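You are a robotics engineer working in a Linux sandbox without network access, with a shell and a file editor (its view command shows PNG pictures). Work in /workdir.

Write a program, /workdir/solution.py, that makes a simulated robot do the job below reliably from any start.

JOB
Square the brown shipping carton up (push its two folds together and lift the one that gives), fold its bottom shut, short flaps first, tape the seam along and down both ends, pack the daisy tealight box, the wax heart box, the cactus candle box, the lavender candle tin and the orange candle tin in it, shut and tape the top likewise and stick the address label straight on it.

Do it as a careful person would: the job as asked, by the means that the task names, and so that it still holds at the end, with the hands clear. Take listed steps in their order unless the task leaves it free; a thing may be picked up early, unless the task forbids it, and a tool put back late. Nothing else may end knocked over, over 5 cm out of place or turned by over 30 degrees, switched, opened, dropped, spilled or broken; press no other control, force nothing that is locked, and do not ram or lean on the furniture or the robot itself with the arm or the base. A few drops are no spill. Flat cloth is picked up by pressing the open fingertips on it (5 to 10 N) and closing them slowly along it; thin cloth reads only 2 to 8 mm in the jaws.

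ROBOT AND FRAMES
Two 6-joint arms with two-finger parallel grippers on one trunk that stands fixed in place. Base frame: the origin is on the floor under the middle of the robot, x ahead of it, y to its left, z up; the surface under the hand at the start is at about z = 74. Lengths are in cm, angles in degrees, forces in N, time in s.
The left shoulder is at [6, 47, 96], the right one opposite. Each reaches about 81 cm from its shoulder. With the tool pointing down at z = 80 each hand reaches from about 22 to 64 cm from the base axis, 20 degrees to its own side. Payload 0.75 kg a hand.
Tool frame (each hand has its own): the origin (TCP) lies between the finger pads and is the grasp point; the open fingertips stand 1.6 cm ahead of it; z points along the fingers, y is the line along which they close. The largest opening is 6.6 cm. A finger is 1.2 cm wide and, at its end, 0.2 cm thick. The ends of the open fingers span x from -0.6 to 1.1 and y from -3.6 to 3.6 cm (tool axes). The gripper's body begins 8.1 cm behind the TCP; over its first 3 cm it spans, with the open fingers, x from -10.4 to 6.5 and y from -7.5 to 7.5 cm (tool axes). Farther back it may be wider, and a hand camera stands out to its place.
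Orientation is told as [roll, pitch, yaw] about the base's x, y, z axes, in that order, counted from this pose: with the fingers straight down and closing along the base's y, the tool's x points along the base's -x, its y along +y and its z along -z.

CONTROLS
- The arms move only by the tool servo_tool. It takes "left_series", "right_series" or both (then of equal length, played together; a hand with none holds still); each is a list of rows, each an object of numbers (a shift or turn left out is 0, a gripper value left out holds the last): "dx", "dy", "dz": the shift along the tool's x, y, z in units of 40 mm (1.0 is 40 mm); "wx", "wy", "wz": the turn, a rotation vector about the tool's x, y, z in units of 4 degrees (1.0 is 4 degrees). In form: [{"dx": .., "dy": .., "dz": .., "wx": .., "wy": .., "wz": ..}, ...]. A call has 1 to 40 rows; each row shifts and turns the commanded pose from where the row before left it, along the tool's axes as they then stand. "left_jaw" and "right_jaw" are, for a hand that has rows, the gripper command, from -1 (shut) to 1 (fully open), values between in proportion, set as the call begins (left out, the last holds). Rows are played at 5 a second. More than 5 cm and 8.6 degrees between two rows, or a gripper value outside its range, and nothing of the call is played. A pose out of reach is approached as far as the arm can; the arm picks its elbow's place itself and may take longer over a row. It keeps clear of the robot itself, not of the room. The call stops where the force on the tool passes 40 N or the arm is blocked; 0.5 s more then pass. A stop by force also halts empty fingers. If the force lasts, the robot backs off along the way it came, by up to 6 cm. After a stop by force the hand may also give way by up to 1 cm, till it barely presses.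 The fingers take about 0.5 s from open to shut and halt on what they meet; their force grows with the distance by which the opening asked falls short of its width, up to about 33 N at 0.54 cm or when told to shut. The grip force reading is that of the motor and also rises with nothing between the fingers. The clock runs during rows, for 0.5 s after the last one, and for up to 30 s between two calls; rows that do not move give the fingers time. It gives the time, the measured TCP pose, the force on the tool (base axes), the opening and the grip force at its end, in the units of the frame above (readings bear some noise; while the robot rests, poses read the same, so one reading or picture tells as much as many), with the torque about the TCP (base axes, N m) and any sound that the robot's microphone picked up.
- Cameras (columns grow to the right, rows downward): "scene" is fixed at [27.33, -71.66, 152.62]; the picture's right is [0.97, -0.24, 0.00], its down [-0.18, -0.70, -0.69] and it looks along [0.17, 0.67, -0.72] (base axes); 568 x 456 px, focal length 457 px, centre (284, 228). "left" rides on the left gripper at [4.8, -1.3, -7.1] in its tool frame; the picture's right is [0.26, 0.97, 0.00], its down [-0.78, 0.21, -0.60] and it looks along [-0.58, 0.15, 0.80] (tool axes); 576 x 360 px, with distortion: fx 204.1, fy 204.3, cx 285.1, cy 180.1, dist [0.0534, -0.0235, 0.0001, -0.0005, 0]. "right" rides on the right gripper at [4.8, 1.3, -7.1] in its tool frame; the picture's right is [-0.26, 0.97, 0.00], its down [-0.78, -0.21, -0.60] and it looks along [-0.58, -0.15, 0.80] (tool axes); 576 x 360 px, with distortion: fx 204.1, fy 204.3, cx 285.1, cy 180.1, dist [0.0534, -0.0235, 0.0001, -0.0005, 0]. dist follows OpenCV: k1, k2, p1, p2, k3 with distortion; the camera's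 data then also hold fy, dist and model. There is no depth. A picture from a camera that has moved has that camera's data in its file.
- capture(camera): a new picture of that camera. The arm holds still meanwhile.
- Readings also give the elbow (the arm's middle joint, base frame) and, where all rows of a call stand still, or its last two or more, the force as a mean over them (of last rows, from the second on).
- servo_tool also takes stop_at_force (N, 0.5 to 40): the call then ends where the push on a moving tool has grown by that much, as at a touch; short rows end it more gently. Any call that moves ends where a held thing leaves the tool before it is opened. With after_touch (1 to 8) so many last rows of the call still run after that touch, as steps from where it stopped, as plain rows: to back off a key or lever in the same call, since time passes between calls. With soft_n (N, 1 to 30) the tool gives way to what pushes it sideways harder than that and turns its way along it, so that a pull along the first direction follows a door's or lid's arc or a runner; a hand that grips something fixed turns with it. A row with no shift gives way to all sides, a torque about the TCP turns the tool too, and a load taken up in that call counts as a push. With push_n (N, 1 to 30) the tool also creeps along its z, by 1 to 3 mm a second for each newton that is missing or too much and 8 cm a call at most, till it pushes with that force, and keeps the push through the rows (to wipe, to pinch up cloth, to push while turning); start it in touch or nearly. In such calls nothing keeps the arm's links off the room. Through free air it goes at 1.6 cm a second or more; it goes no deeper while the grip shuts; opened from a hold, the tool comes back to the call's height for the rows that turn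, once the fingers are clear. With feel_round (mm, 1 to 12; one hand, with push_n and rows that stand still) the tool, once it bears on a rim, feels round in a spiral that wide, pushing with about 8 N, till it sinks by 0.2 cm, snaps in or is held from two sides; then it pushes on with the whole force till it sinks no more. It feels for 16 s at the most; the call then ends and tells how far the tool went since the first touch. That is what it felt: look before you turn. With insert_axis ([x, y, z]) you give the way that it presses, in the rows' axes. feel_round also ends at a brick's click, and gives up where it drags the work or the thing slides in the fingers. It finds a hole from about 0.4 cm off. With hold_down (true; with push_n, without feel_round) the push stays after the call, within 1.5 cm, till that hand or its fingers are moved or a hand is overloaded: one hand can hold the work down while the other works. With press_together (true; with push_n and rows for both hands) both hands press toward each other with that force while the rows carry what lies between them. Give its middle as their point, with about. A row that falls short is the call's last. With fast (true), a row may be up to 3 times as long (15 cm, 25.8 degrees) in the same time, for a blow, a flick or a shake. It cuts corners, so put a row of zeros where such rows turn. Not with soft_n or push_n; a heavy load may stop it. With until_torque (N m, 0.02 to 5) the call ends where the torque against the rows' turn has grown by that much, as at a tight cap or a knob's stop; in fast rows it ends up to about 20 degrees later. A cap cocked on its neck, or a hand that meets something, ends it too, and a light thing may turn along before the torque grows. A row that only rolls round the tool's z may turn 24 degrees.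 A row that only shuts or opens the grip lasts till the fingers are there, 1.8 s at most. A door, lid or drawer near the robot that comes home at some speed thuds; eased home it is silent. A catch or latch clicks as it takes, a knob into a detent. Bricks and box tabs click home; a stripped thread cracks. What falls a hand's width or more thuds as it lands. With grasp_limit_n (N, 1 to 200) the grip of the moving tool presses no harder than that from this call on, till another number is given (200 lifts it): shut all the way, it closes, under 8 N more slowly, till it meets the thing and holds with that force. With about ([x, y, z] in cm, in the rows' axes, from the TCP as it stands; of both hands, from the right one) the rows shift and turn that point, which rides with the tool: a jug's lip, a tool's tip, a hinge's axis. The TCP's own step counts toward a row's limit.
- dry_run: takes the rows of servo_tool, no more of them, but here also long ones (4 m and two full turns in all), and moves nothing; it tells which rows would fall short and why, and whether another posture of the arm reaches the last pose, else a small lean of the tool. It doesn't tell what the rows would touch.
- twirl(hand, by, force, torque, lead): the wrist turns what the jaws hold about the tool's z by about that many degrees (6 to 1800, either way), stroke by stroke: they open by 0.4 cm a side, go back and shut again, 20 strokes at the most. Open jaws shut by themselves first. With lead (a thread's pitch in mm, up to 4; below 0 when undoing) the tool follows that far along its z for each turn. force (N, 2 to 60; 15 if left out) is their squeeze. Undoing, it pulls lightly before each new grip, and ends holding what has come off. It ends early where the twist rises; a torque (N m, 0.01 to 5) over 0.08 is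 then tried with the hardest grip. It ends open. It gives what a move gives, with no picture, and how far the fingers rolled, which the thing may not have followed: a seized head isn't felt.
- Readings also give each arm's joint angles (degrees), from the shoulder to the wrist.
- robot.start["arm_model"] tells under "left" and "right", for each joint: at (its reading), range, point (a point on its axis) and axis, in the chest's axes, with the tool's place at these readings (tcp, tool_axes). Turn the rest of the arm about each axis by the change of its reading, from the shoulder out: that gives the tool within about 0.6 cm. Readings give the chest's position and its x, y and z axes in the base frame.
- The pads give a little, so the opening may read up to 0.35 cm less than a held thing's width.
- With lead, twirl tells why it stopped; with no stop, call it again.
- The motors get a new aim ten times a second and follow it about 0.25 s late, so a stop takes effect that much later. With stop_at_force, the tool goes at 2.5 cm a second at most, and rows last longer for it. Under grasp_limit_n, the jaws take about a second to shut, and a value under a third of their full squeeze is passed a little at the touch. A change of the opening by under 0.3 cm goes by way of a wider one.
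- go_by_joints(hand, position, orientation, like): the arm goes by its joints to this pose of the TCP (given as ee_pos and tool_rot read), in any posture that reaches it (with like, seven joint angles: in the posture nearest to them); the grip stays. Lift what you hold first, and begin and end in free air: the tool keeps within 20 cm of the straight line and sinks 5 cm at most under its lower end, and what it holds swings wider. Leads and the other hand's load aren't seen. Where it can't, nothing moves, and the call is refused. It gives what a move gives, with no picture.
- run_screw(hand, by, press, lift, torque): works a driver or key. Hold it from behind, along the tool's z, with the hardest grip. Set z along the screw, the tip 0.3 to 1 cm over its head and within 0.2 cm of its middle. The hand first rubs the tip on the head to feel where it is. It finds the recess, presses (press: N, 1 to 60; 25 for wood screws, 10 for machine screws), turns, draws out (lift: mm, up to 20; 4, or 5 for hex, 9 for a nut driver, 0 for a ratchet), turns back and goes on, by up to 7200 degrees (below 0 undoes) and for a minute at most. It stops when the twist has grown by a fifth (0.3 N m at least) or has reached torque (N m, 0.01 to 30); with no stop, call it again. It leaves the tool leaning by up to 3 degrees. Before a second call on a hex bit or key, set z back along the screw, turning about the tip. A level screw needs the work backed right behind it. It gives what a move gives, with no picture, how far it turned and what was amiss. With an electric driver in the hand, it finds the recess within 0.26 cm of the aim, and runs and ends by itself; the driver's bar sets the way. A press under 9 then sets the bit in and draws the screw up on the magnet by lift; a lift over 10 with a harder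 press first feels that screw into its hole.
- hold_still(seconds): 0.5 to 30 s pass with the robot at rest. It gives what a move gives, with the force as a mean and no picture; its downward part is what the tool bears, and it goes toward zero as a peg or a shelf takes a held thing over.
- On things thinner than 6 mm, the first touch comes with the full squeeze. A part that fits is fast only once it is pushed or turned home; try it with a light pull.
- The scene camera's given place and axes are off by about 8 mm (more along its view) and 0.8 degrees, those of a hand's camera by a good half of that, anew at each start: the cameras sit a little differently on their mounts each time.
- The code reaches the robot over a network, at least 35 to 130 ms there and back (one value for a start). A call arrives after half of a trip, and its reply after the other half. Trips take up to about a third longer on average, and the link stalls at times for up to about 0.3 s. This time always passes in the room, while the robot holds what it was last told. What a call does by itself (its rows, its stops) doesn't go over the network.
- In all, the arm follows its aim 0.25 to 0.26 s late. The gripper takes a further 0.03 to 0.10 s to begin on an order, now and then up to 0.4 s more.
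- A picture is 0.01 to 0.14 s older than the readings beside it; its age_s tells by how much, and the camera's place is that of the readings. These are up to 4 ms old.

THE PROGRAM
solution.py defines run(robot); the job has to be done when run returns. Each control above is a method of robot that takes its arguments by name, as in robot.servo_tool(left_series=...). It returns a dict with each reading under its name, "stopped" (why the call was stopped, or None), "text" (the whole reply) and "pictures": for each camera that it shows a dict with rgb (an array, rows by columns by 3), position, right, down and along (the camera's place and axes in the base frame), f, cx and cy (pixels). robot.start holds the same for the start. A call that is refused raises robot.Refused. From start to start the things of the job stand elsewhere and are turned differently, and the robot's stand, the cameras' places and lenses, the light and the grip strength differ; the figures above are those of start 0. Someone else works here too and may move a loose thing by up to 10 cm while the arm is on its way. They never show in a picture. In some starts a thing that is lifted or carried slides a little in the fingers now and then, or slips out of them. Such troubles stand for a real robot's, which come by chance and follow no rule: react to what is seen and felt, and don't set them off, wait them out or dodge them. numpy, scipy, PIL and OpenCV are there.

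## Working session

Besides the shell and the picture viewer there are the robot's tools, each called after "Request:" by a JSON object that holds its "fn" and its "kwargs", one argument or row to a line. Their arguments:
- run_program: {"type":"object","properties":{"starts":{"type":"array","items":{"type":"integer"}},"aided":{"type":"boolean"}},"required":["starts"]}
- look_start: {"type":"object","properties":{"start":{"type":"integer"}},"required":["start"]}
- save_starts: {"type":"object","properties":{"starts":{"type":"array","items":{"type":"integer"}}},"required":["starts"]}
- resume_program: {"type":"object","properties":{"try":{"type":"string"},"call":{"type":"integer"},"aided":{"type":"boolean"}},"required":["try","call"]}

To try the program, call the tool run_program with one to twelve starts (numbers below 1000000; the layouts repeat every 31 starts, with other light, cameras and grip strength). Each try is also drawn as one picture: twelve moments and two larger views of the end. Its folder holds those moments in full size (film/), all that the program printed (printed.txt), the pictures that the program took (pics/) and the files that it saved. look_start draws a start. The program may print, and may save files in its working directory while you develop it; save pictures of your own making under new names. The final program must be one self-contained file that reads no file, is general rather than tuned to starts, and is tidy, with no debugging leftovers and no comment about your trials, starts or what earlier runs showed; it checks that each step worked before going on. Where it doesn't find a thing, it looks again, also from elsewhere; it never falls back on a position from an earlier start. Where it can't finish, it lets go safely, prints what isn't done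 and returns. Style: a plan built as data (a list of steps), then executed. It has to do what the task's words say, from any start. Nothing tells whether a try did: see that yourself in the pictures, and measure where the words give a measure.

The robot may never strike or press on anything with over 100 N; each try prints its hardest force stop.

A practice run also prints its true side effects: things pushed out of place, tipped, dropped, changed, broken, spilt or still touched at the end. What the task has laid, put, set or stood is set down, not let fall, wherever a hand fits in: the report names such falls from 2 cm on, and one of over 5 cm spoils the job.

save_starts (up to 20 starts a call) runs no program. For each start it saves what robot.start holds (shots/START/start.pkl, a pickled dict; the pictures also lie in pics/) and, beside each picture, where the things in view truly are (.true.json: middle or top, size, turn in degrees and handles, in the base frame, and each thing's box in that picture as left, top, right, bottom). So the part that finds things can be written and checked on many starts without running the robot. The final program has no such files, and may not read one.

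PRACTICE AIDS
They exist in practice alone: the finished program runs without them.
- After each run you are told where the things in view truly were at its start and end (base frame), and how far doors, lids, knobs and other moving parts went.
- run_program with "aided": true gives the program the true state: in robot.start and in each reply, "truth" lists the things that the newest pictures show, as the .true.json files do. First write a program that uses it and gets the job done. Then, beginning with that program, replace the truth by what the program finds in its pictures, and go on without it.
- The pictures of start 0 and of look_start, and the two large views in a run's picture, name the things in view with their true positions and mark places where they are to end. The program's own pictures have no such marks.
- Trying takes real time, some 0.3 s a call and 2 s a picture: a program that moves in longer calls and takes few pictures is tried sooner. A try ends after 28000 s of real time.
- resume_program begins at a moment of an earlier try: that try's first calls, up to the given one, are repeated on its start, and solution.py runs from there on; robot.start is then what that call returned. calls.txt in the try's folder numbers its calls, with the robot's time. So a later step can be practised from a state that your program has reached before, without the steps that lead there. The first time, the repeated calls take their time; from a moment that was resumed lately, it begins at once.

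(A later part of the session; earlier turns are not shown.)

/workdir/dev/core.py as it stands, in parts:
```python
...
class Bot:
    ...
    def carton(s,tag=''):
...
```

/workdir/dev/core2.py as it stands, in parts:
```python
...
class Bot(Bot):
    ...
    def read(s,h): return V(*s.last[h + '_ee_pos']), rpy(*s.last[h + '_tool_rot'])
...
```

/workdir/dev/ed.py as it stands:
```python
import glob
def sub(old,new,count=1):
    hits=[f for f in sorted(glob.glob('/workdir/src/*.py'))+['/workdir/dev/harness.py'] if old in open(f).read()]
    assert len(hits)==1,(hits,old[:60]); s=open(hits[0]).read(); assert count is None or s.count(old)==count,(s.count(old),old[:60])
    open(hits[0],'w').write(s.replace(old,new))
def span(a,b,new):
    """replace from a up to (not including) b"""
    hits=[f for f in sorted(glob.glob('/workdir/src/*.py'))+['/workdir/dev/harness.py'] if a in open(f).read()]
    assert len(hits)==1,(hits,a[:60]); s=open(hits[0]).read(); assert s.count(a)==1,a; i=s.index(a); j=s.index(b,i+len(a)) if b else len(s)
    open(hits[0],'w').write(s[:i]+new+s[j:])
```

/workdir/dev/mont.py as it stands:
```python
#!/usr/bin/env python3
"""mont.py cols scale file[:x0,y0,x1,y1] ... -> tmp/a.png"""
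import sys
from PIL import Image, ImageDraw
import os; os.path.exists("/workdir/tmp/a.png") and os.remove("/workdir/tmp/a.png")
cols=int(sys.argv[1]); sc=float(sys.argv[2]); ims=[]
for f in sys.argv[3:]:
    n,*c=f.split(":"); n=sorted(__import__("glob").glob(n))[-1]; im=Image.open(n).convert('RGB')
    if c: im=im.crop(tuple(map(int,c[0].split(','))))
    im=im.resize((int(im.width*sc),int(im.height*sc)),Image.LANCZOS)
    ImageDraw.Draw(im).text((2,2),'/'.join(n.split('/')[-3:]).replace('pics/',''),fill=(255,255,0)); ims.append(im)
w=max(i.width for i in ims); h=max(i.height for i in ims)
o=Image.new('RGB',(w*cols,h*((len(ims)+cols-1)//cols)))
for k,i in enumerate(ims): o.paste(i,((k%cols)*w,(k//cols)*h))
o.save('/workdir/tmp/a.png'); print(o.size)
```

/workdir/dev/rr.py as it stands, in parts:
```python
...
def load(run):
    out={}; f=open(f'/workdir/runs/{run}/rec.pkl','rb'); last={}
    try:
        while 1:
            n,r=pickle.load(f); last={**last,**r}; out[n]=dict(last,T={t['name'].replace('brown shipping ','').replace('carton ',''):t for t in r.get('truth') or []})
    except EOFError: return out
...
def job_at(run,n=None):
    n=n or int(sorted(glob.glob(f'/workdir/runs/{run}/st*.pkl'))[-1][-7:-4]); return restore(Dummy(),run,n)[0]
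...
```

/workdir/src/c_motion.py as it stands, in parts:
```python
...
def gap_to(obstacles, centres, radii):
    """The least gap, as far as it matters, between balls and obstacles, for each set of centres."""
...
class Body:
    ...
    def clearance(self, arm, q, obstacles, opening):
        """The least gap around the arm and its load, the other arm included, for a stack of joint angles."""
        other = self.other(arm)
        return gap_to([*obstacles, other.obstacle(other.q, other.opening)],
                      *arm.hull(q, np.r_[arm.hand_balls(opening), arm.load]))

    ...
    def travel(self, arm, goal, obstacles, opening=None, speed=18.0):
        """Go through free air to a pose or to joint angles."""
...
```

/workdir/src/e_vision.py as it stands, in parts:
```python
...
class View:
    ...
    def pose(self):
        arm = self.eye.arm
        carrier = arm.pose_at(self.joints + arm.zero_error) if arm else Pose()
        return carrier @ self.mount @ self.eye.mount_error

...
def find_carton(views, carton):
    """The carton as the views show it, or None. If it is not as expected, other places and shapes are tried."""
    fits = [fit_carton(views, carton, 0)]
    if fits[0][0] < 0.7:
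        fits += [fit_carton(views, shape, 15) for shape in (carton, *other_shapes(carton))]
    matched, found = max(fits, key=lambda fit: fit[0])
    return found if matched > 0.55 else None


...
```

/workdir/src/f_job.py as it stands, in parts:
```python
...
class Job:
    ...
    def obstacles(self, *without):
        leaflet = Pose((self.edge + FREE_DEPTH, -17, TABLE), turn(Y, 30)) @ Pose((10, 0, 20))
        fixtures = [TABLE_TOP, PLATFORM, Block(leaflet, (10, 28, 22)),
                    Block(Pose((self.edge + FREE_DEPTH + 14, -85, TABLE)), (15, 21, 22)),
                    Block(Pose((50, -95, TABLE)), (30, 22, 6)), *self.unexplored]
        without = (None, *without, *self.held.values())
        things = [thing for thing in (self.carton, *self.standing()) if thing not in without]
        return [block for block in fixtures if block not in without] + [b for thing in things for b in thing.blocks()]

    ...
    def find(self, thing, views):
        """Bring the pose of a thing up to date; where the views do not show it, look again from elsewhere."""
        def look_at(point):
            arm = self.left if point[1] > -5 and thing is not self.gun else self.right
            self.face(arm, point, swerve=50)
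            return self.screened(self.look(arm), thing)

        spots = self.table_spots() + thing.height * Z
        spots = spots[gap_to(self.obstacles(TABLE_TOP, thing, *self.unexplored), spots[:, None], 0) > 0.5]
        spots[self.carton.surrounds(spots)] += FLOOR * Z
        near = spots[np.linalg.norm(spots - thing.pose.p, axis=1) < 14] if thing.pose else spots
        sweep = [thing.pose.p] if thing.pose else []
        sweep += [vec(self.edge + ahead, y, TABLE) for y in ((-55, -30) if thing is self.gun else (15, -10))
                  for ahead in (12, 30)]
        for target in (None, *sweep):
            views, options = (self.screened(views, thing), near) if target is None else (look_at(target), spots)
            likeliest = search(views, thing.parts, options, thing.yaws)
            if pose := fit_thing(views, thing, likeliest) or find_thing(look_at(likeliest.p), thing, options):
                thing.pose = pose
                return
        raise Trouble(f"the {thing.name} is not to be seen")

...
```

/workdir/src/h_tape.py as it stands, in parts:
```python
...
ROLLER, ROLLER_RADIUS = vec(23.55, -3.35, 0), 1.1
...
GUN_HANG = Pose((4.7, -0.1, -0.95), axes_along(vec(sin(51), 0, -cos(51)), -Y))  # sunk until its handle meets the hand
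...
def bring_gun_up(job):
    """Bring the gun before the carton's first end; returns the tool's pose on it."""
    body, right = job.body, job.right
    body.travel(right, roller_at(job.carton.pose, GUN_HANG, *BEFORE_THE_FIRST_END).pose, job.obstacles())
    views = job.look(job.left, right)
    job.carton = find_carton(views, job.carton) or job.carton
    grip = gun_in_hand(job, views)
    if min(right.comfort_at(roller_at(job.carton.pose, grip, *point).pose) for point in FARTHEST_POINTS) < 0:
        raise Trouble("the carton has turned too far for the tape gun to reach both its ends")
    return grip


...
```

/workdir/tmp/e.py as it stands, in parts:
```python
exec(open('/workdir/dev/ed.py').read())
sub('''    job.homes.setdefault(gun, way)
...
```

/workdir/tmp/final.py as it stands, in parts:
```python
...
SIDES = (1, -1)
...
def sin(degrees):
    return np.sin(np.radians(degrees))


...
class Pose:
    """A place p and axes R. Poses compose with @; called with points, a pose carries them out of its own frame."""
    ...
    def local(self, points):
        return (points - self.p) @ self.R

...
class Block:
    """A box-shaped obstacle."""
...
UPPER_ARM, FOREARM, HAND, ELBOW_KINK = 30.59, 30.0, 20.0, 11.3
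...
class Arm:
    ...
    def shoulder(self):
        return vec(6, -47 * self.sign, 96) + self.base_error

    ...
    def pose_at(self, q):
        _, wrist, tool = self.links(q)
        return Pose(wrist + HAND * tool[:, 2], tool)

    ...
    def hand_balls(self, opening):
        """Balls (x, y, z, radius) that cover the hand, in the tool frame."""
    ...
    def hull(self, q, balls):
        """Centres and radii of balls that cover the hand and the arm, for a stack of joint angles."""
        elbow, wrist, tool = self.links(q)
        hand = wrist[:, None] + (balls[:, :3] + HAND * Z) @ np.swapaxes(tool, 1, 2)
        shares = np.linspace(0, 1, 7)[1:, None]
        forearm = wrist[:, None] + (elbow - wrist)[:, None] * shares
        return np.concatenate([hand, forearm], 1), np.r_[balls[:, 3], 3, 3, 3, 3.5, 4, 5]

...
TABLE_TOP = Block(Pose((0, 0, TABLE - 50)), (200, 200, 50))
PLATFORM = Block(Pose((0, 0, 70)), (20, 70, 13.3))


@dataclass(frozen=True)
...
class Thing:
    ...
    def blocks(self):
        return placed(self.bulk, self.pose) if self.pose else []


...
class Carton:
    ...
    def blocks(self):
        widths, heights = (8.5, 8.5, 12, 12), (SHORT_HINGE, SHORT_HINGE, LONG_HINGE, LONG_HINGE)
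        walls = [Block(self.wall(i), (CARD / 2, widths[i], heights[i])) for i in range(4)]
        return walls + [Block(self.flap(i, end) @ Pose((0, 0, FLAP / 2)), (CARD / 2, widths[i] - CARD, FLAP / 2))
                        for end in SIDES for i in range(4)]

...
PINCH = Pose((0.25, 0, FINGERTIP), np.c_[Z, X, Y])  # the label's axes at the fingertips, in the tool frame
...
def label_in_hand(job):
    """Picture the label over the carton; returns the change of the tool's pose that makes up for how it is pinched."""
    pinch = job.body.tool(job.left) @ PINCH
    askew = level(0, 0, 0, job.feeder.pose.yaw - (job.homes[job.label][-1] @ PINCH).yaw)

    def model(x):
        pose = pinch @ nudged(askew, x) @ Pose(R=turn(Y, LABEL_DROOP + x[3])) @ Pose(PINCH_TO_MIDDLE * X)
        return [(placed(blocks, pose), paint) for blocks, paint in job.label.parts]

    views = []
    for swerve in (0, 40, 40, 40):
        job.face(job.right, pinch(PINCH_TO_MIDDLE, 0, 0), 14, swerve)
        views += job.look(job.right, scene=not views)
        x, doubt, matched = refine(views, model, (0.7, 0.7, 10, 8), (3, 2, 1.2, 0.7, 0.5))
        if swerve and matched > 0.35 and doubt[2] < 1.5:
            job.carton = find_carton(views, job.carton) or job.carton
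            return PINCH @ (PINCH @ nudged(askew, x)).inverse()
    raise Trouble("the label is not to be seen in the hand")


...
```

```bash
cd /workdir && cat src/b_arm.py; cat dev/harness.py | head -90
```

```text
# ---------------------------------------------------------------------------------------------------------------------
# The arms: kinematics, hull, softness
# ---------------------------------------------------------------------------------------------------------------------

UPPER_ARM, FOREARM, HAND, ELBOW_KINK = 30.59, 30.0, 20.0, 11.3
REACH = 59.8
JOINT_LOW, JOINT_HIGH = vec(-80, -60, 20, -168, -100, -168), vec(120, 69, 172, 168, 122, 168)
STIFFNESS = vec(2.0, 2.7, 4.5, 1.3, 1.0, 0.3)  # N m per degree
FINGERTIP, WIDE, SHUT = 1.6, 6.6, 0.3
POINTING_DOWN = np.diag([-1.0, 1.0, -1.0])


def fingertip_at(point, axes, x=0.25, y=0.0):
    """The tool pose that puts a place on the line of the fingertips at a point."""
    return Pose(point - axes @ vec(x, y, FINGERTIP), axes)


class Arm:
    """One arm. Joint angles and poses are true ones: readings plus the errors that calibration has found."""

    def __init__(self, name):
        self.name = name
        self.sign = 1 if name == "right" else -1
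        self.zero_error = np.zeros(6)
        self.base_error = np.zeros(3)
        self.q = np.zeros(6)          # where the joints are meant to be
        self.give = np.zeros(6)       # how far beyond that they are commanded, in order to press
        self.rubbing = np.zeros(6)    # which way each joint's friction is loaded, from -1 to 1
        self.command = Pose()         # the pose that the robot was last told, in its own reckoning
        self.opening = WIDE
        self.load = np.zeros((0, 4))  # balls (x, y, z, radius) that cover the held thing, in the tool frame

    @property
    def shoulder(self):
        return vec(6, -47 * self.sign, 96) + self.base_error

    def links(self, q):
        """Elbow, wrist and tool axes for joint angles, or for a stack of them."""
        waist = turn(Z, self.sign * q[..., 0])
        elbow = self.shoulder + UPPER_ARM * (waist @ turn(Y, q[..., 1] + ELBOW_KINK))[..., 2]
        forearm = waist @ turn(Y, q[..., 1] + q[..., 2])
        tool = forearm @ turn(Z, self.sign * q[..., 3]) @ turn(Y, q[..., 4]) @ turn(Z, self.sign * q[..., 5])
        return elbow, elbow + FOREARM * forearm[..., 2], tool

    def pose_at(self, q):
        _, wrist, tool = self.links(q)
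        return Pose(wrist + HAND * tool[:, 2], tool)

    @property
    def pose(self):
        return self.pose_at(self.q)

    def solve(self, p, R):
        """Joint angles, with the wrist bent downward, and the shoulder-to-wrist distance for stacks of tool poses."""
        wrist = p - HAND * R[..., 2] - self.shoulder
        stretch = np.linalg.norm(wrist, axis=-1)
        heading = atan2(wrist[..., 1], wrist[..., 0])
        bend = np.degrees(np.arccos(np.clip(
            (stretch ** 2 - UPPER_ARM ** 2 - FOREARM ** 2) / (2 * UPPER_ARM * FOREARM), -1, 1)))
        lean = (atan2(np.hypot(wrist[..., 0], wrist[..., 1]), wrist[..., 2])
                - atan2(FOREARM * sin(bend), UPPER_ARM + FOREARM * cos(bend)))
        rest = np.swapaxes(turn(Z, heading) @ turn(Y, lean + bend), -1, -2) @ R
        return np.stack([self.sign * heading, lean - ELBOW_KINK, bend + ELBOW_KINK,
                         self.sign * atan2(rest[..., 1, 2], rest[..., 0, 2]),
                         np.degrees(np.arccos(np.clip(rest[..., 2, 2], -1, 1))),
                         self.sign * atan2(rest[..., 2, 1], -rest[..., 2, 0])], -1), stretch

    def joints_for(self, pose, like=None):
        """Joint angles for a pose; with like, in that one of the wrist's two postures which is nearer to these."""
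        q, stretch = self.solve(pose.p, pose.R)
        if like is not None:
            flipped = vec(*q[:3], wrap(q[3] + 180), -q[4], wrap(q[5] + 180))
            q = min(q, flipped, key=lambda option: np.abs(option - like).sum())
        if stretch > REACH or (q < JOINT_LOW).any() or (q > JOINT_HIGH).any():
            raise Trouble(f"the {self.name} arm does not reach {pose.p.round(1)} (joints {q.round()})")
        return q

    @staticmethod
    def comfort(q, stretch):
        """How far postures are from the arm's limits and from a straight wrist, on the scale of a clearance."""
        wrist_limit = np.where(np.abs(q[..., 5]) > 125, 100, 120)
        return np.min([(REACH - 0.3 - stretch) * 0.7, (68 - q[..., 1]) / 3, (155 - q[..., 2]) / 6,
                       (150 - np.abs(q[..., 3])) / 8, (q[..., 4] - 10) / 8, (wrist_limit - q[..., 4]) / 5,
                       (165 - np.abs(q[..., 5])) / 8], 0)

    def comfort_at(self, pose):
        return self.comfort(*self.solve(pose.p, pose.R))

    def give_for(self, q, force, moment):
        """How far beyond q the joints must be commanded for the tool to exert a force and a moment."""
        _, wrist, tool = self.links(q + np.r_[np.zeros((1, 6)), np.eye(6) * 0.01])
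        places = (wrist + HAND * tool[..., 2]) / 100
        work = (places[1:] - places[0]) @ force + np.radians(to_rotvec(tool[1:] @ tool[0].T)) @ moment
        return work / np.radians(0.01) / STIFFNESS

    def softness(self, q):
        """By how much the joints sag under the arm's weight, and by how much they stick."""
        elbow, wrist, tool = self.links(q)
        outward = turn(Z, self.sign * q[0])[:, 0]
        weight = (0.079 * (elbow - self.shoulder) + 0.113 * (wrist - self.shoulder) + 0.74 * tool[:, 2]) @ outward
        return vec(0, 0.17 * weight, -0.1, 0, 0.15, 0), vec(0.15, 0.68 + 0.11 * abs(weight), 0.6, 0.3, 0.35, 0.3)

    def command_for(self, q):
        """The pose to tell the robot so that the joints come to rest at q."""
        sag, friction = self.softness(q)
        return self.pose_at(q - self.zero_error - sag + friction * self.rubbing).shifted(-self.base_error)

    def hand_balls(self, opening):
        """Balls (x, y, z, radius) that cover the hand, in the tool frame."""
        finger = [(0.25, 0.2, 0.9, 0.7), (0.2, 0.5, -1.3, 1.0), (0.1, 0.9, -3.5, 1.5), (-1.2, 1.3, -6, 1.5),
                  (1.2, 1.3, -6, 1.5)]
        fingers = [(x, side * (opening / 2 + y), z, radius) for x, y, z, radius in finger for side in SIDES]
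        rail = [(x, y, -9.3, 1.7) for x in (-2, 2) for y in (-6, -3, 0, 3, 6)]
        bracket = [(x, y, z, 1.8) for x, z in ((-8, -12.2), (-10.2, -11.3)) for y in (-1.2, 1.2)]
        rest = [(-5, 0, -12.3, 2.4), (4.9, 1.3 * self.sign, -8.4, 1.8), (0, 0, -13, 3.2), (0, 0, -17, 3.4),
                (0, 0, -20, 3.6)]
        return np.array(fingers + rail + bracket + rest)

    def hull(self, q, balls):
        """Centres and radii of balls that cover the hand and the arm, for a stack of joint angles."""
        elbow, wrist, tool = self.links(q)
        hand = wrist[:, None] + (balls[:, :3] + HAND * Z) @ np.swapaxes(tool, 1, 2)
        shares = np.linspace(0, 1, 7)[1:, None]
        forearm = wrist[:, None] + (elbow - wrist)[:, None] * shares
        return np.concatenate([hand, forearm], 1), np.r_[balls[:, 3], 3, 3, 3, 3.5, 4, 5]

    def obstacle(self, q, opening):
        """The arm with its load, as the other arm has to keep clear of it."""
        centres, radii = self.hull(q[None], np.r_[self.hand_balls(opening), self.load])
        return Balls(centres, radii + 0.8)




# ======================= development harness =======================
from scipy.optimize import least_squares
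import pickle, json, os, sys, time, traceback, types
np.set_printoptions(precision=2, suppress=True, linewidth=200)
RESUME=None; UNTIL=99; FROM=None; HOOK=None; STOP_ON_TROUBLE=False
def log(*a):
    with open('log.txt','a') as f: print(*a,file=f)
class Spy:
    def __init__(s,robot): s.r=robot; s.start=robot.start; s.n=0; s.T={}; s.Refused=robot.Refused; s.note(robot.start)
    def __getstate__(s): return {k:v for k,v in s.__dict__.items() if k not in('r','start','Refused')}
    def note(s,r):
        for t in r.get('truth') or []: s.T[t['name'].replace('brown shipping ','').replace('carton ','')]=dict(t,n=s.n)
        extra=[l[:250] for l in r.get('text','').split('\n') if l and not l.startswith(('left_','right_','clock','chest','left joints','right joints','truth','stops so far')) and l.replace('rip','').strip(' ,.')!='heard:']
        if extra and 'clock' in r and extra!=['heard: snap'] and not r.get('stopped'): log('  TEXT',s.n,extra)
        with open('rec.pkl','ab') as f: pickle.dump((s.n,{k:v for k,v in r.items() if k not in('pictures','text','arm_model')}),f)
        return r
    def servo_tool(s,**k): s.n+=1; return s.note(dict(s.r.servo_tool(**k),sent=(s.n,k)))
    def hold_still(s,**k): s.n+=1; return s.note(s.r.hold_still(**k))
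    def capture(s,camera):
        s.n+=1
        r=s.note(s.r.capture(camera=camera)); p=r['pictures'][camera]; cv2.imwrite(f'c{s.n:03d}_{camera[0]}.png',p['rgb'][...,::-1])
        json.dump({k:(v.tolist() if hasattr(v,'tolist') else v) for k,v in p.items() if k!='rgb'},open(f'c{s.n:03d}_{camera[0]}.json','w')); return r
class Pk(pickle.Pickler):
    def persistent_id(s,o): return o.__name__ if isinstance(o,(type,types.FunctionType)) and globals().get(o.__name__) is o and o.__module__==Pose.__module__ else None
class Un(pickle.Unpickler):
    def persistent_load(s,n): return globals()[n]
def mark(job,index):
    b=job.body; b.reading={k:v for k,v in b.reading.items() if k not in('pictures','truth')}
    with open(f'st{b.robot.n:03d}.pkl','wb') as f: Pk(f).dump((job,index))
    log(f'== mark {b.robot.n} t={b.reading.get("clock")} cpu={time.process_time():.0f} next {index}: {PLAN[index].what if index<len(PLAN) else "END"}')
def restore(robot,run,n):
    job,index=Un(open(f'/workdir/runs/{run}/st{n:03d}.pkl','rb')).load(); job.body.robot.r=robot; job.body.robot.Refused=robot.Refused
    for old,new in zip((job.gun,job.feeder,*job.goods),(tape_gun(),label_feeder(),*goods())): old.parts,old.bulk=new.parts,new.bulk
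    for k,v in dict(held={},calibrated=True,unexplored=[],label=address_label(),wanted=[t for t in (job.feeder,*job.goods) if t not in getattr(job,'packed',[])]).items(): job.__dict__.setdefault(k,v)
    job.gun.yaws=tape_gun().yaws
    return job,index
def tcarton(job):
    """truth in the frame of the believed carton"""
    T=job.body.robot.T; n=job.body.robot.n; o=''
    if job.carton and 'carton' in T and T['carton']['n']==n:
        t=T['carton']; c=vec(*t['centre']); w=min((job.carton.wall(i).p for i in(2,3)),key=lambda p:np.linalg.norm(p-c))
        o+=f" d={((c-w)@turn(Z,job.carton.pose.yaw)).round(1)} dyaw={wrap(t['yaw']-job.carton.pose.yaw,180):.0f} tilt {t['tilt']}"
    T={k:t for k,t in T.items() if t['n']==n}
    o+=''.join(f" {k[0]}W {T[k]['now']:.0f}" for k in('left wall','right wall') if k in T)
    for e in('bottom','top'): o+=f' {e[0].upper()}:'+','.join(f"{T[f'{k} {e} flap']['now']:.0f}" if f'{k} {e} flap' in T else '?' for k in('left','right','front','back'))
    return o
def moved(job):
    t=job.body.robot.T.get('carton'); now=np.r_[t['centre'],t['yaw']/5]; last=getattr(job,'_last',now*0)
    if np.abs(now-last).max()<.45: return ''
    job._last=now; return tcarton(job).split(' tilt')[0]
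def tgun(job,guess):
    t=job.body.robot.T.get('red tape gun')
    if not t or t['n']!=job.body.robot.n: return None
    c=vec(*t['centre']); h=vec(*t['handles'][0]); f=lambda x:from_rotvec(x)@guess.R
    x=least_squares(lambda x:np.r_[(f(x)@vec(9.33,1.78,0)-(c-h))/.05,(np.degrees(np.arccos(f(x)[2,2]))-t['tilt'])/.4*(t['tilt']>5),x*.05,(x@guess.R[:,0])*.7],np.zeros(3)).x
    return Pose(h,f(x))
def dbg(job,tag,picture=True):
    b=job.body; T=b.robot.T
    if picture: b.robot.capture(camera='scene')
    o=f'#{b.robot.n} '
    if isinstance(tag,str): log(o+tag+tcarton(job),'lag',*(b.lag(a).round(1) for a in b.arms))
    elif tag[0]=='mark': log('   state'+tcarton(job)+tthings(job)*(tag[1]==2)); mark(job,tag[1])
    elif tag[0]=='trouble':
        log(o+'!!TROUBLE',str(tag[1]).split(': the force on')[0],'/'.join(f.name for f in traceback.extract_tb(tag[1].__traceback__)[1:]),tcarton(job))
        if STOP_ON_TROUBLE: raise KeyboardInterrupt
    elif tag[0]=='tape':
        g0=b.tool(job.right)@tag[1].inverse(); g=tgun(job,g0); P=job.carton.pose
        lean=lambda g:round(atan2(-g.R[:,0]@P.R[:,0],-g.R[2,0]))
        log(o+'tape',np.round(tag[2],1) if not isinstance(tag[2],str) else tag[2],'est',P.local(g0(ROLLER)).round(1),lean(g0),*(('true',P.local(g(ROLLER)).round(1),lean(g)) if g else ()),'rips',b.heard.count('rip'),'SNAP'*('snap' in b.heard),moved(job))
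    elif tag[0]=='hang':
        tool=b.tool(job.right); g=tgun(job,tool@GUN_HANG.inverse())
        if g: d=GUN_HANG.inverse()@g.inverse()@tool; log(o+'hang',d.p.round(1),to_rotvec(d.R).round(),b.reading['right_finger_force'])
    elif tag[0]=='good':
        _,good,arm,what,lean=tag; t=T.get(good.name)
        if t and t['n']==b.robot.n:
            c=vec(*t['centre']); log(o+what,good.name[:6],arm.name[0],lean,'in tool',b.tool(arm).local(c).round(1),'in carton',job.carton.pose.local(c).round(1),'yaw',round(wrap(t['yaw']-job.carton.pose.yaw,180)),'tilt',t['tilt'],'w',b.width(arm),'lag',b.lag(arm).round(1),moved(job))
        else: log(o+what,good.name[:6],arm.name[0],lean,'unseen','w',b.width(arm),'lag',b.lag(arm).round(1))
def tthings(job):
    T=job.body.robot.T; o=''
    for th,k in [(job.gun,'red tape gun'),(job.feeder,'address label')]+[(g,g.name) for g in job.goods]:
        if th.pose and k in T:
            t=T[k]; d=vec(*(t['handles'][0] if th is job.gun else t['centre']))-th.pose.p; dy=wrap(t['yaw']-th.pose.yaw,90)*(len(th.yaws)>1)
            if np.abs(d).max()>.35 or abs(dy)>3: o+=f' {th.name[:6]} {d.round(1)} {dy:.0f}'
    return o
def run(robot):
    t0=time.time(); globals()['print']=lambda *a,**k:__import__('builtins').print(*a,**k) if k else None
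    try:
        if RESUME: job,first=restore(robot,*RESUME)
```

```bash
cd /workdir && cat > tmp/x.py <<'E'
exec(open('/workdir/dev/rr.py').read())
run='099_start145'; R=load(run); job=job_at(run,643); b=job.body; r=job.right
print(job.edge, r.q, job.left.pose.p)
for n in R:
    for k,t in R[n]['T'].items():
        if any(w in k for w in('wool','tissue','care','leaf','sheet','card')) and k not in globals().setdefault('seen_',set()): seen_.add(k); print(k,t['centre'],t.get('size'),t['yaw'])
tr=[]
b.play=lambda tracks,jaws=None,**k: tr.append(np.array([q for q,_ in tracks[r]]))
b.anchor=lambda *a:None
b.travel(r,job.homes[job.gun][0],job.obstacles())
q=tr[0]; print(len(q))
c,rad=r.hull(q,np.r_[r.hand_balls(r.opening),r.load]); names='table platform leaflet wool tissue'.split()
for i in range(0,len(q),2):
    p=r.pose_at(q[i]); tip=p(GUN_HANG.local(ROLLER))
    print(i+1,q[i].round(),p.p.round(),'tip',tip.round(),[round(float(gap_to([o],c[i:i+1],rad)[0]),1) for o in job.obstacles()[:5]],round(float(gap_to(job.carton.blocks(),c[i:i+1],rad)[0]),1),round(float(b.clearance(r,q[i:i+1],[],r.opening)[0]),1))
E
python3 tmp/x.py; python3 dev/mont.py 3 1.1 runs/098_start145/pics/666_scene.png runs/098_start145/pics/679_scene.png runs/098_start145/pics/680_right.png
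```

```text
24.75 [ 78.23   9.53  87.63 -45.61  60.89  43.38] [42.26 -8.21 93.92]
care cards box [82.8, 9.0, 77.0] [16.0, 11.0, 6.0] -92.0
leaflet [78.7, -29.0, 87.3] [42.0, 19.3, 26.5] -90.0
tissue paper box [44.8, -96.0, 76.5] [30.0, 28.0, 5.0] -92.0
wood wool box [80.8, -89.0, 82.0] [32.0, 22.0, 16.0] -92.0
40
1 [ 77.   9.  87. -45.  62.  43.] [ 29.  -3. 108.] tip [32. -5. 89.] [7.0, 7.0, 7.0, 7.0, 7.0] 3.6 1.3
3 [ 70.   8.  87. -39.  67.  39.] [ 33.  -7. 108.] tip [ 34. -11.  89.] [7.0, 7.0, 7.0, 7.0, 7.0] 2.8 3.7
5 [ 62.   7.  86. -32.  74.  34.] [ 36. -13. 108.] tip [ 34. -17.  89.] [7.0, 7.0, 7.0, 7.0, 7.0] 2.9 6.4
7 [ 52.   5.  84. -23.  81.  29.] [ 38. -19. 108.] tip [ 32. -23.  90.] [7.0, 7.0, 7.0, 7.0, 7.0] 3.7 7.0
9 [ 40.   3.  83. -14.  90.  23.] [ 39. -26. 109.] tip [ 29. -28.  92.] [7.0, 7.0, 7.0, 7.0, 7.0] 7.0 7.0
11 [29.  2. 83. -3. 96. 19.] [ 39. -30. 109.] tip [ 26. -30.  94.] [7.0, 7.0, 7.0, 7.0, 7.0] 7.0 7.0
13 [22.  4. 87.  6. 93. 22.] [ 39. -32. 105.] tip [ 25. -27.  93.] [7.0, 7.0, 7.0, 7.0, 7.0] 7.0 7.0
15 [15.  6. 91. 15. 90. 25.] [ 40. -33. 102.] tip [ 26. -25.  92.] [7.0, 7.0, 7.0, 7.0, 7.0] 7.0 7.0
17 [ 9.  8. 95. 23. 88. 28.] [ 40. -34. 100.] tip [ 27. -22.  92.] [7.0, 7.0, 7.0, 7.0, 7.0] 6.0 7.0
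19 [ 3. 10. 99. 30. 85. 31.] [ 41. -35.  98.] tip [ 30. -20.  93.] [7.0, 7.0, 7.0, 7.0, 7.0] 5.8 7.0
21 [ -2.  12. 103.  38.  83.  34.] [ 42. -36.  97.] tip [ 34. -19.  94.] [7.0, 7.0, 7.0, 7.0, 7.0] 6.7 7.0
23 [ -8.  13. 106.  45.  80.  36.] [ 43. -38.  95.] tip [ 39. -19.  95.] [7.0, 7.0, 7.0, 7.0, 7.0] 6.8 7.0
25 [-13.  13. 111.  53.  74.  37.] [ 44. -40.  95.] tip [ 45. -21.  96.] [7.0, 7.0, 7.0, 7.0, 7.0] 7.0 7.0
27 [-19.  13. 115.  60.  69.  37.] [ 46. -43.  94.] tip [ 50. -25.  96.] [7.0, 7.0, 7.0, 7.0, 7.0] 5.9 7.0
29 [-24.  12. 120.  67.  63.  38.] [ 46. -47.  93.] tip [ 55. -30.  96.] [7.0, 7.0, 7.0, 7.0, 7.0] 6.9 7.0
31 [-29.  12. 124.  74.  58.  38.] [ 46. -51.  92.] tip [ 59. -37.  95.] [7.0, 7.0, 7.0, 7.0, 7.0] 7.0 7.0
33 [-34.  12. 128.  81.  53.  39.] [ 46. -55.  90.] tip [ 62. -44.  93.] [7.0, 7.0, 7.0, 7.0, 7.0] 7.0 7.0
35 [-39.  12. 133.  88.  48.  39.] [ 44. -59.  89.] tip [ 62. -52.  91.] [7.0, 7.0, 7.0, 7.0, 7.0] 7.0 7.0
37 [-43.  11. 136.  94.  43.  40.] [ 42. -62.  87.] tip [ 61. -60.  89.] [7.0, 5.9, 7.0, 3.3, 6.3] 7.0 7.0
39 [-45.  11. 138.  96.  41.  40.] [ 41. -63.  86.] tip [ 60. -63.  88.] [7.0, 4.4, 7.0, 1.5, 6.0] 7.0 7.0
(1899, 501)
```

View /workdir/tmp/a.png

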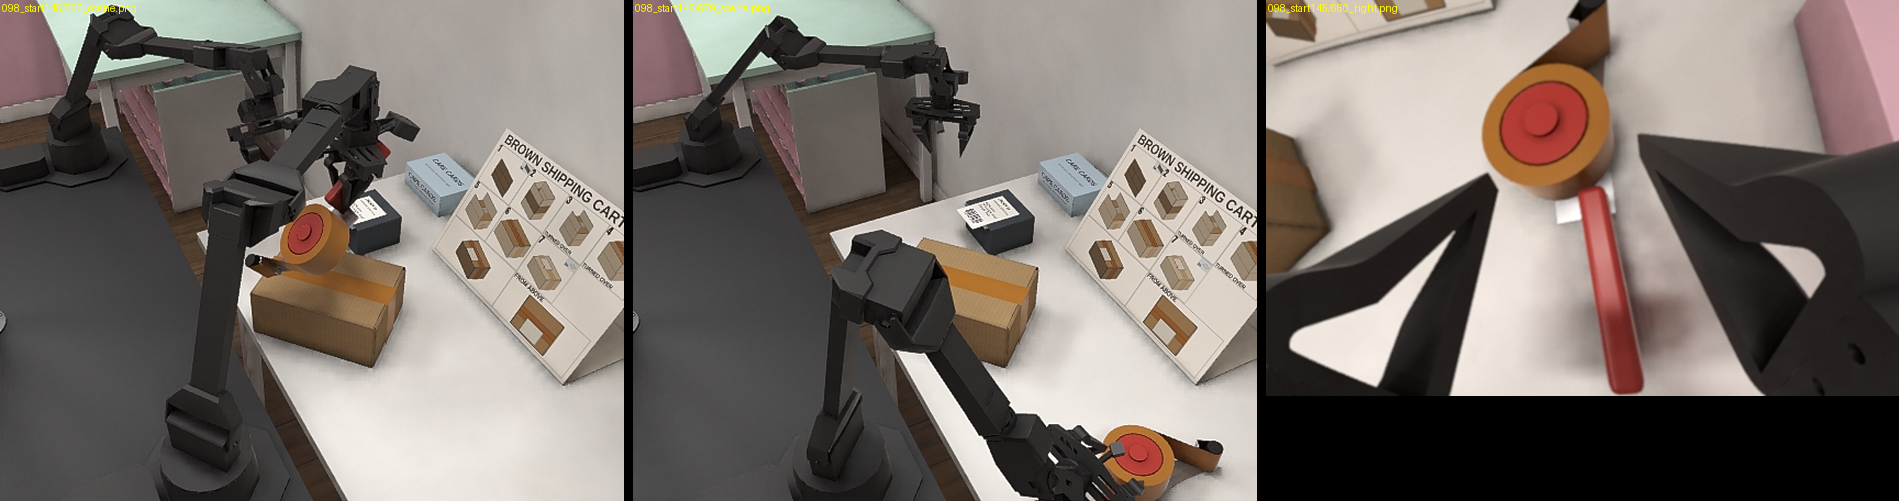

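```bash
cd /workdir && nproc && cat > tmp/x.py <<'E'
exec(open('/workdir/dev/rr.py').read())
from multiprocessing import Pool
run='099_start145'; job=job_at(run,643); b=job.body; r=job.right; q0=r.q.copy(); l0=job.left.q.copy()
def one(s):
    g=np.random.default_rng(s); r.q=q0+g.normal(size=6)*1.5; job.left.q=l0+g.normal(size=6)*1.5
    tr=[]
    b.play=lambda tracks,jaws=None,**k: tr.append(np.array([q for q,_ in tracks[r]]))
    b.anchor=lambda *a:None
    try: b.travel(r,job.homes[job.gun][0],job.obstacles())
    except Trouble as e: return (99,str(e))
    q=tr[0]; c,rad=r.hull(q,np.r_[r.hand_balls(r.opening),r.load]); c,rad=c[:,:-6],rad[:-6]
    d=(np.linalg.norm(c[...,:2]-r.shoulder[:2],axis=-1)-rad).min(1); i=d.argmin()
    off=UPPER_ARM * sin(q[:, 1] + ELBOW_KINK) + FOREARM * sin(q[:, 1] + q[:, 2])
    return (round(float(d[i]),1),int(i+1),len(q),q[i].round().tolist(),'off',round(float(off.min()),1),'q5',q[:,4].min().round(),q[:,4].max().round(),'q3',q[:,2].max().round())
for x in sorted(Pool(4).map(one,range(80)))[:14]: print(*x)
E
python3 tmp/x.py
```

```text
2
0.5 19 49 [23.0, 8.0, 114.0, -10.0, 106.0, 9.0] off 26.9 q5 41.0 110.0 q3 138.0
4.4 21 48 [10.0, 7.0, 112.0, -12.0, 106.0, 35.0] off 26.9 q5 41.0 110.0 q3 138.0
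4.5 23 47 [4.0, 1.0, 122.0, 13.0, 99.0, 17.0] off 26.9 q5 41.0 99.0 q3 138.0
5.2 19 48 [21.0, 6.0, 109.0, -7.0, 104.0, 16.0] off 26.9 q5 41.0 105.0 q3 138.0
5.2 24 47 [-7.0, 9.0, 120.0, 21.0, 106.0, 5.0] off 26.9 q5 41.0 106.0 q3 138.0
5.5 23 46 [-6.0, 7.0, 122.0, 16.0, 97.0, 11.0] off 26.9 q5 41.0 98.0 q3 138.0
5.5 23 46 [-6.0, 7.0, 122.0, 16.0, 97.0, 11.0] off 26.9 q5 41.0 98.0 q3 138.0
5.7 23 47 [5.0, 8.0, 117.0, 10.0, 104.0, 24.0] off 26.9 q5 41.0 104.0 q3 138.0
5.8 24 47 [-0.0, 10.0, 117.0, 13.0, 110.0, 30.0] off 26.9 q5 41.0 110.0 q3 138.0
5.9 16 45 [24.0, -0.0, 107.0, -19.0, 106.0, 29.0] off 26.9 q5 41.0 107.0 q3 138.0
5.9 21 47 [15.0, 6.0, 118.0, 10.0, 101.0, 26.0] off 26.9 q5 41.0 102.0 q3 138.0
5.9 23 47 [6.0, 8.0, 116.0, 10.0, 104.0, 24.0] off 26.9 q5 41.0 104.0 q3 138.0
6.0 26 48 [-9.0, 9.0, 115.0, 4.0, 108.0, 45.0] off 26.9 q5 41.0 109.0 q3 138.0
6.3 23 47 [3.0, 9.0, 116.0, 8.0, 103.0, 37.0] off 26.9 q5 41.0 105.0 q3 138.0
```

```bash
cd /workdir && cat > tmp/y.py <<'E'
exec(open('/workdir/dev/ed.py').read())
sub("""PLATFORM = Block(Pose((0, 0, 70)), (20, 70, 13.3))
""","""PLATFORM = Block(Pose((0, 0, 70)), (20, 70, 13.3))
PEDESTALS = [Block(Pose((6, 47 * side, 95)), (9, 9, 12)) for side in SIDES]  # on which the arms stand
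""")
sub("fixtures = [TABLE_TOP, PLATFORM, Block(leaflet","fixtures = [TABLE_TOP, PLATFORM, *PEDESTALS, Block(leaflet")
sub('''    """The carton as the views show it, or None. If it is not as expected, other places and shapes are tried."""''',
    '''    """The carton as the views show it, or None. Another place than the expected one has to fit clearly better."""''')
sub("matched, found = max(fits, key=lambda fit: fit[0])\n    return found if","matched, found = max(fits, key=lambda fit: fit[0] - 0.15 * (np.linalg.norm(fit[1].pose.p - carton.pose.p) > 2))\n    return found if")
sub("""            job.carton = find_carton(views, job.carton) or job.carton
            return PINCH""","""            return PINCH""")
sub("""        spots = spots[gap_to(self.obstacles(TABLE_TOP, thing, *self.unexplored), spots[:, None], 0) > 0.5]
""","""        spots = spots[gap_to(self.obstacles(TABLE_TOP, thing, *self.unexplored), spots[:, None], 0) > 0.5]
        if thing is not self.gun:
            spots = spots[spots[:, 1] > self.gun.pose.p[1]]  # beyond the gun lie the supplies, in like colours
""")
E
python3 tmp/y.py; python3 tmp/x.py | head -5; dev/sp 099_start142 553 640 | cut -c1-170 | head -75
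```

```text
13.0 13 44 [25.0, -28.0, 87.0, -2.0, 91.0, -10.0] off 16.6 q5 41.0 91.0 q3 138.0
13.8 19 50 [3.0, -9.0, 107.0, 14.0, 89.0, -48.0] off 26.9 q5 41.0 109.0 q3 138.0
14.0 14 44 [21.0, 1.0, 85.0, -13.0, 109.0, 7.0] off 26.9 q5 41.0 110.0 q3 138.0
14.9 14 41 [17.0, -0.0, 87.0, -4.0, 110.0, 20.0] off 26.9 q5 41.0 110.0 q3 138.0
15.4 15 39 [5.0, -25.0, 87.0, 11.0, 89.0, 31.0] off 19.0 q5 41.0 89.0 q3 138.0
#553 straddled d=[0.7 -0.7 -0] dyaw=1 tilt 90 lW 90 rW 90 B:90,90,?,? T:90,90,90,90 lag [0.2 -0.1 0.1] [0 0 0]
 state d=[0.7 -0.7 -0] dyaw=1 tilt 90 lW 90 rW 90 B:90,90,?,? T:90,90,90,90
== mark 553 t=1095.0 cpu=66 next 21: tape the top
 gun tilt [10 0] 0.8
 find tape g [32.6 -61.6] -4 [0.11 0.08 0.51] 0.94 0.83
#563 hang [-1 0.4 -0.4] [-0 -5 1] 31.0
#564 hang [-1 0.4 -0.4] [-0 -5 0] 15.5
#565 hang [-1.1 0.4 -0.4] [0 -5 -0] 30.4
 carton 0 [40.4 -17.1] 130 0 [90 90 91 89] 0.08 0.91
 in hand [-0.6 -0.01 -0.14 -0.04 -4.05 -0.05]
#572 tape ready est [-14.8 -0.4 0.3] -58 true [-14.1 -0 0.1] -59 rips 0 d=[0.7 -0.3 -0] dyaw=1
#573 tape [-12.4 0.4 -90 -58 4 0 0] est [-13.4 -0.8 1.5] -58 true [-13.1 -0.1 0.5] -56 rips 1 
#574 tape [-12.4 2.2 -90 -63 5 2 0] est [-13.1 -0.7 3.6] -64 true [-13 0.6 1.6] -58 rips 1 
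#575 tape [-12.4 3.7 -90 -63 5 2 0] est [-13.1 -0.8 5.7] -64 true [-13.1 0.4 3.6] -59 rips 0 
#576 tape [-11.5 6.3 0 -32 0 2.5 0] est [-10.9 -1.5 8.3] -33 true [-11.5 -0.7 6.9] -28 rips 1 
#577 tape [-11.3 5.2 0 -22 8 2 0] est [-12.5 -0.8 5.3] -19 true [-13 -0.4 4.5] -16 rips 1 
#578 tape [-8.6 5.2 0 -15 9 0.7 0] est [-11.6 -0.4 4.7] -10 true [-13.1 0.2 3.7] -4 rips 1 
#581 !!TROUBLE the tape gun has not followed the carton tape_seam/run/stick/roll d=[0.7 -0.3 -0] dyaw=1 tilt 90 lW 90 B:?,90,?,? T:90,90,90,90
 carton 0 [40.3 -17.1] 130 0 [90 90 54 54] 0.05 0.76
 find tape g [32.6 -61.9] -2 [0.07 0.07 0.48] 0.96 1.0
 find label [53.1 10.2] 9 [0.04 0.03 0.5] 0.83 1.0
 carton 0 [40.4 -17.1] 131 0 [90 90 55 57] 0.06 0.74
 flaps [1.5 0.4] [-33, -33, -33, -33] [0, 0, 0, 0]
 carton 0 [40.3 -16.8] 130 0 [90 90 55 60] 0.12 0.59
 carton 15 [40.3 -16.8] 130 0 [90 90 55 60] 0.12 0.59
#610 long before 6: 51 d=[0.6 -0.3 -0] dyaw=0 tilt 90 lW 90 rW 90 B:?,?,?,? T:90,90,90,90 lag [-0.8 -0.1 -1] [0.2 -0 -0.3]
#613 long shut d=[0.6 -0.3 -0] dyaw=0 tilt 90 lW 90 rW 90 B:?,?,?,? T:90,90,90,90 lag [-0.2 -0.1 0.2] [0.1 -0.2 -0]
 straddle 0.4 105.0
#618 straddled d=[0.6 -0.3 -0] dyaw=0 tilt 90 lW 90 rW 90 B:?,?,?,? T:90,90,90,90 lag [0.1 0.1 0.1] [0 0 0]
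 state d=[0.6 -0.3 -0] dyaw=0 tilt 90 lW 90 rW 90 B:?,?,?,? T:90,90,90,90
== mark 618 t=1227.9 cpu=74 next 21: tape the top
 gun tilt [15 0] 0.7
 find tape g [32.6 -61.9] -3 [0.11 0.08 0.5] 0.93 0.83
#627 hang [-0.8 0.4 -0.4] [0 -4 0] 31.1
#628 hang [-0.8 0.4 -0.4] [-1 -4 -0] 16.0
#629 hang [-0.9 0.4 -0.4] [0 -4 0] 30.8
 carton 0 [40.4 -17.1] 130 0 [90 90 90 90] 0.08 0.86
 in hand [-0.43 -0.01 -0.14 -0.05 -3.31 -0.06]
#636 tape ready est [-15.1 -0.7 0.2] -57 true [-14.4 -0.4 0.1] -58 rips 0 
#637 tape [-12.4 0.4 -90 -58 4 0 0] est [-13.4 -0.6 1.3] -58 true [-12.9 0.1 0.7] -57 rips 1 
#638 tape [-12.4 2.2 -90 -63 5 2 0] est [-13.1 -0.4 3.6] -64 true [-13 0.4 1.5] -58 rips 1 
#639 tape [-12.4 3.7 -90 -63 5 2 0] est [-13 -0.6 5.7] -64 true [-13 0.4 3.5] -58 rips 1 
#640 tape [-11.5 6.3 0 -32 0 2.5 0] est [-10.5 -1.3 8.6] -34 true [-10.6 -1 7.4] -31 rips 0 
```

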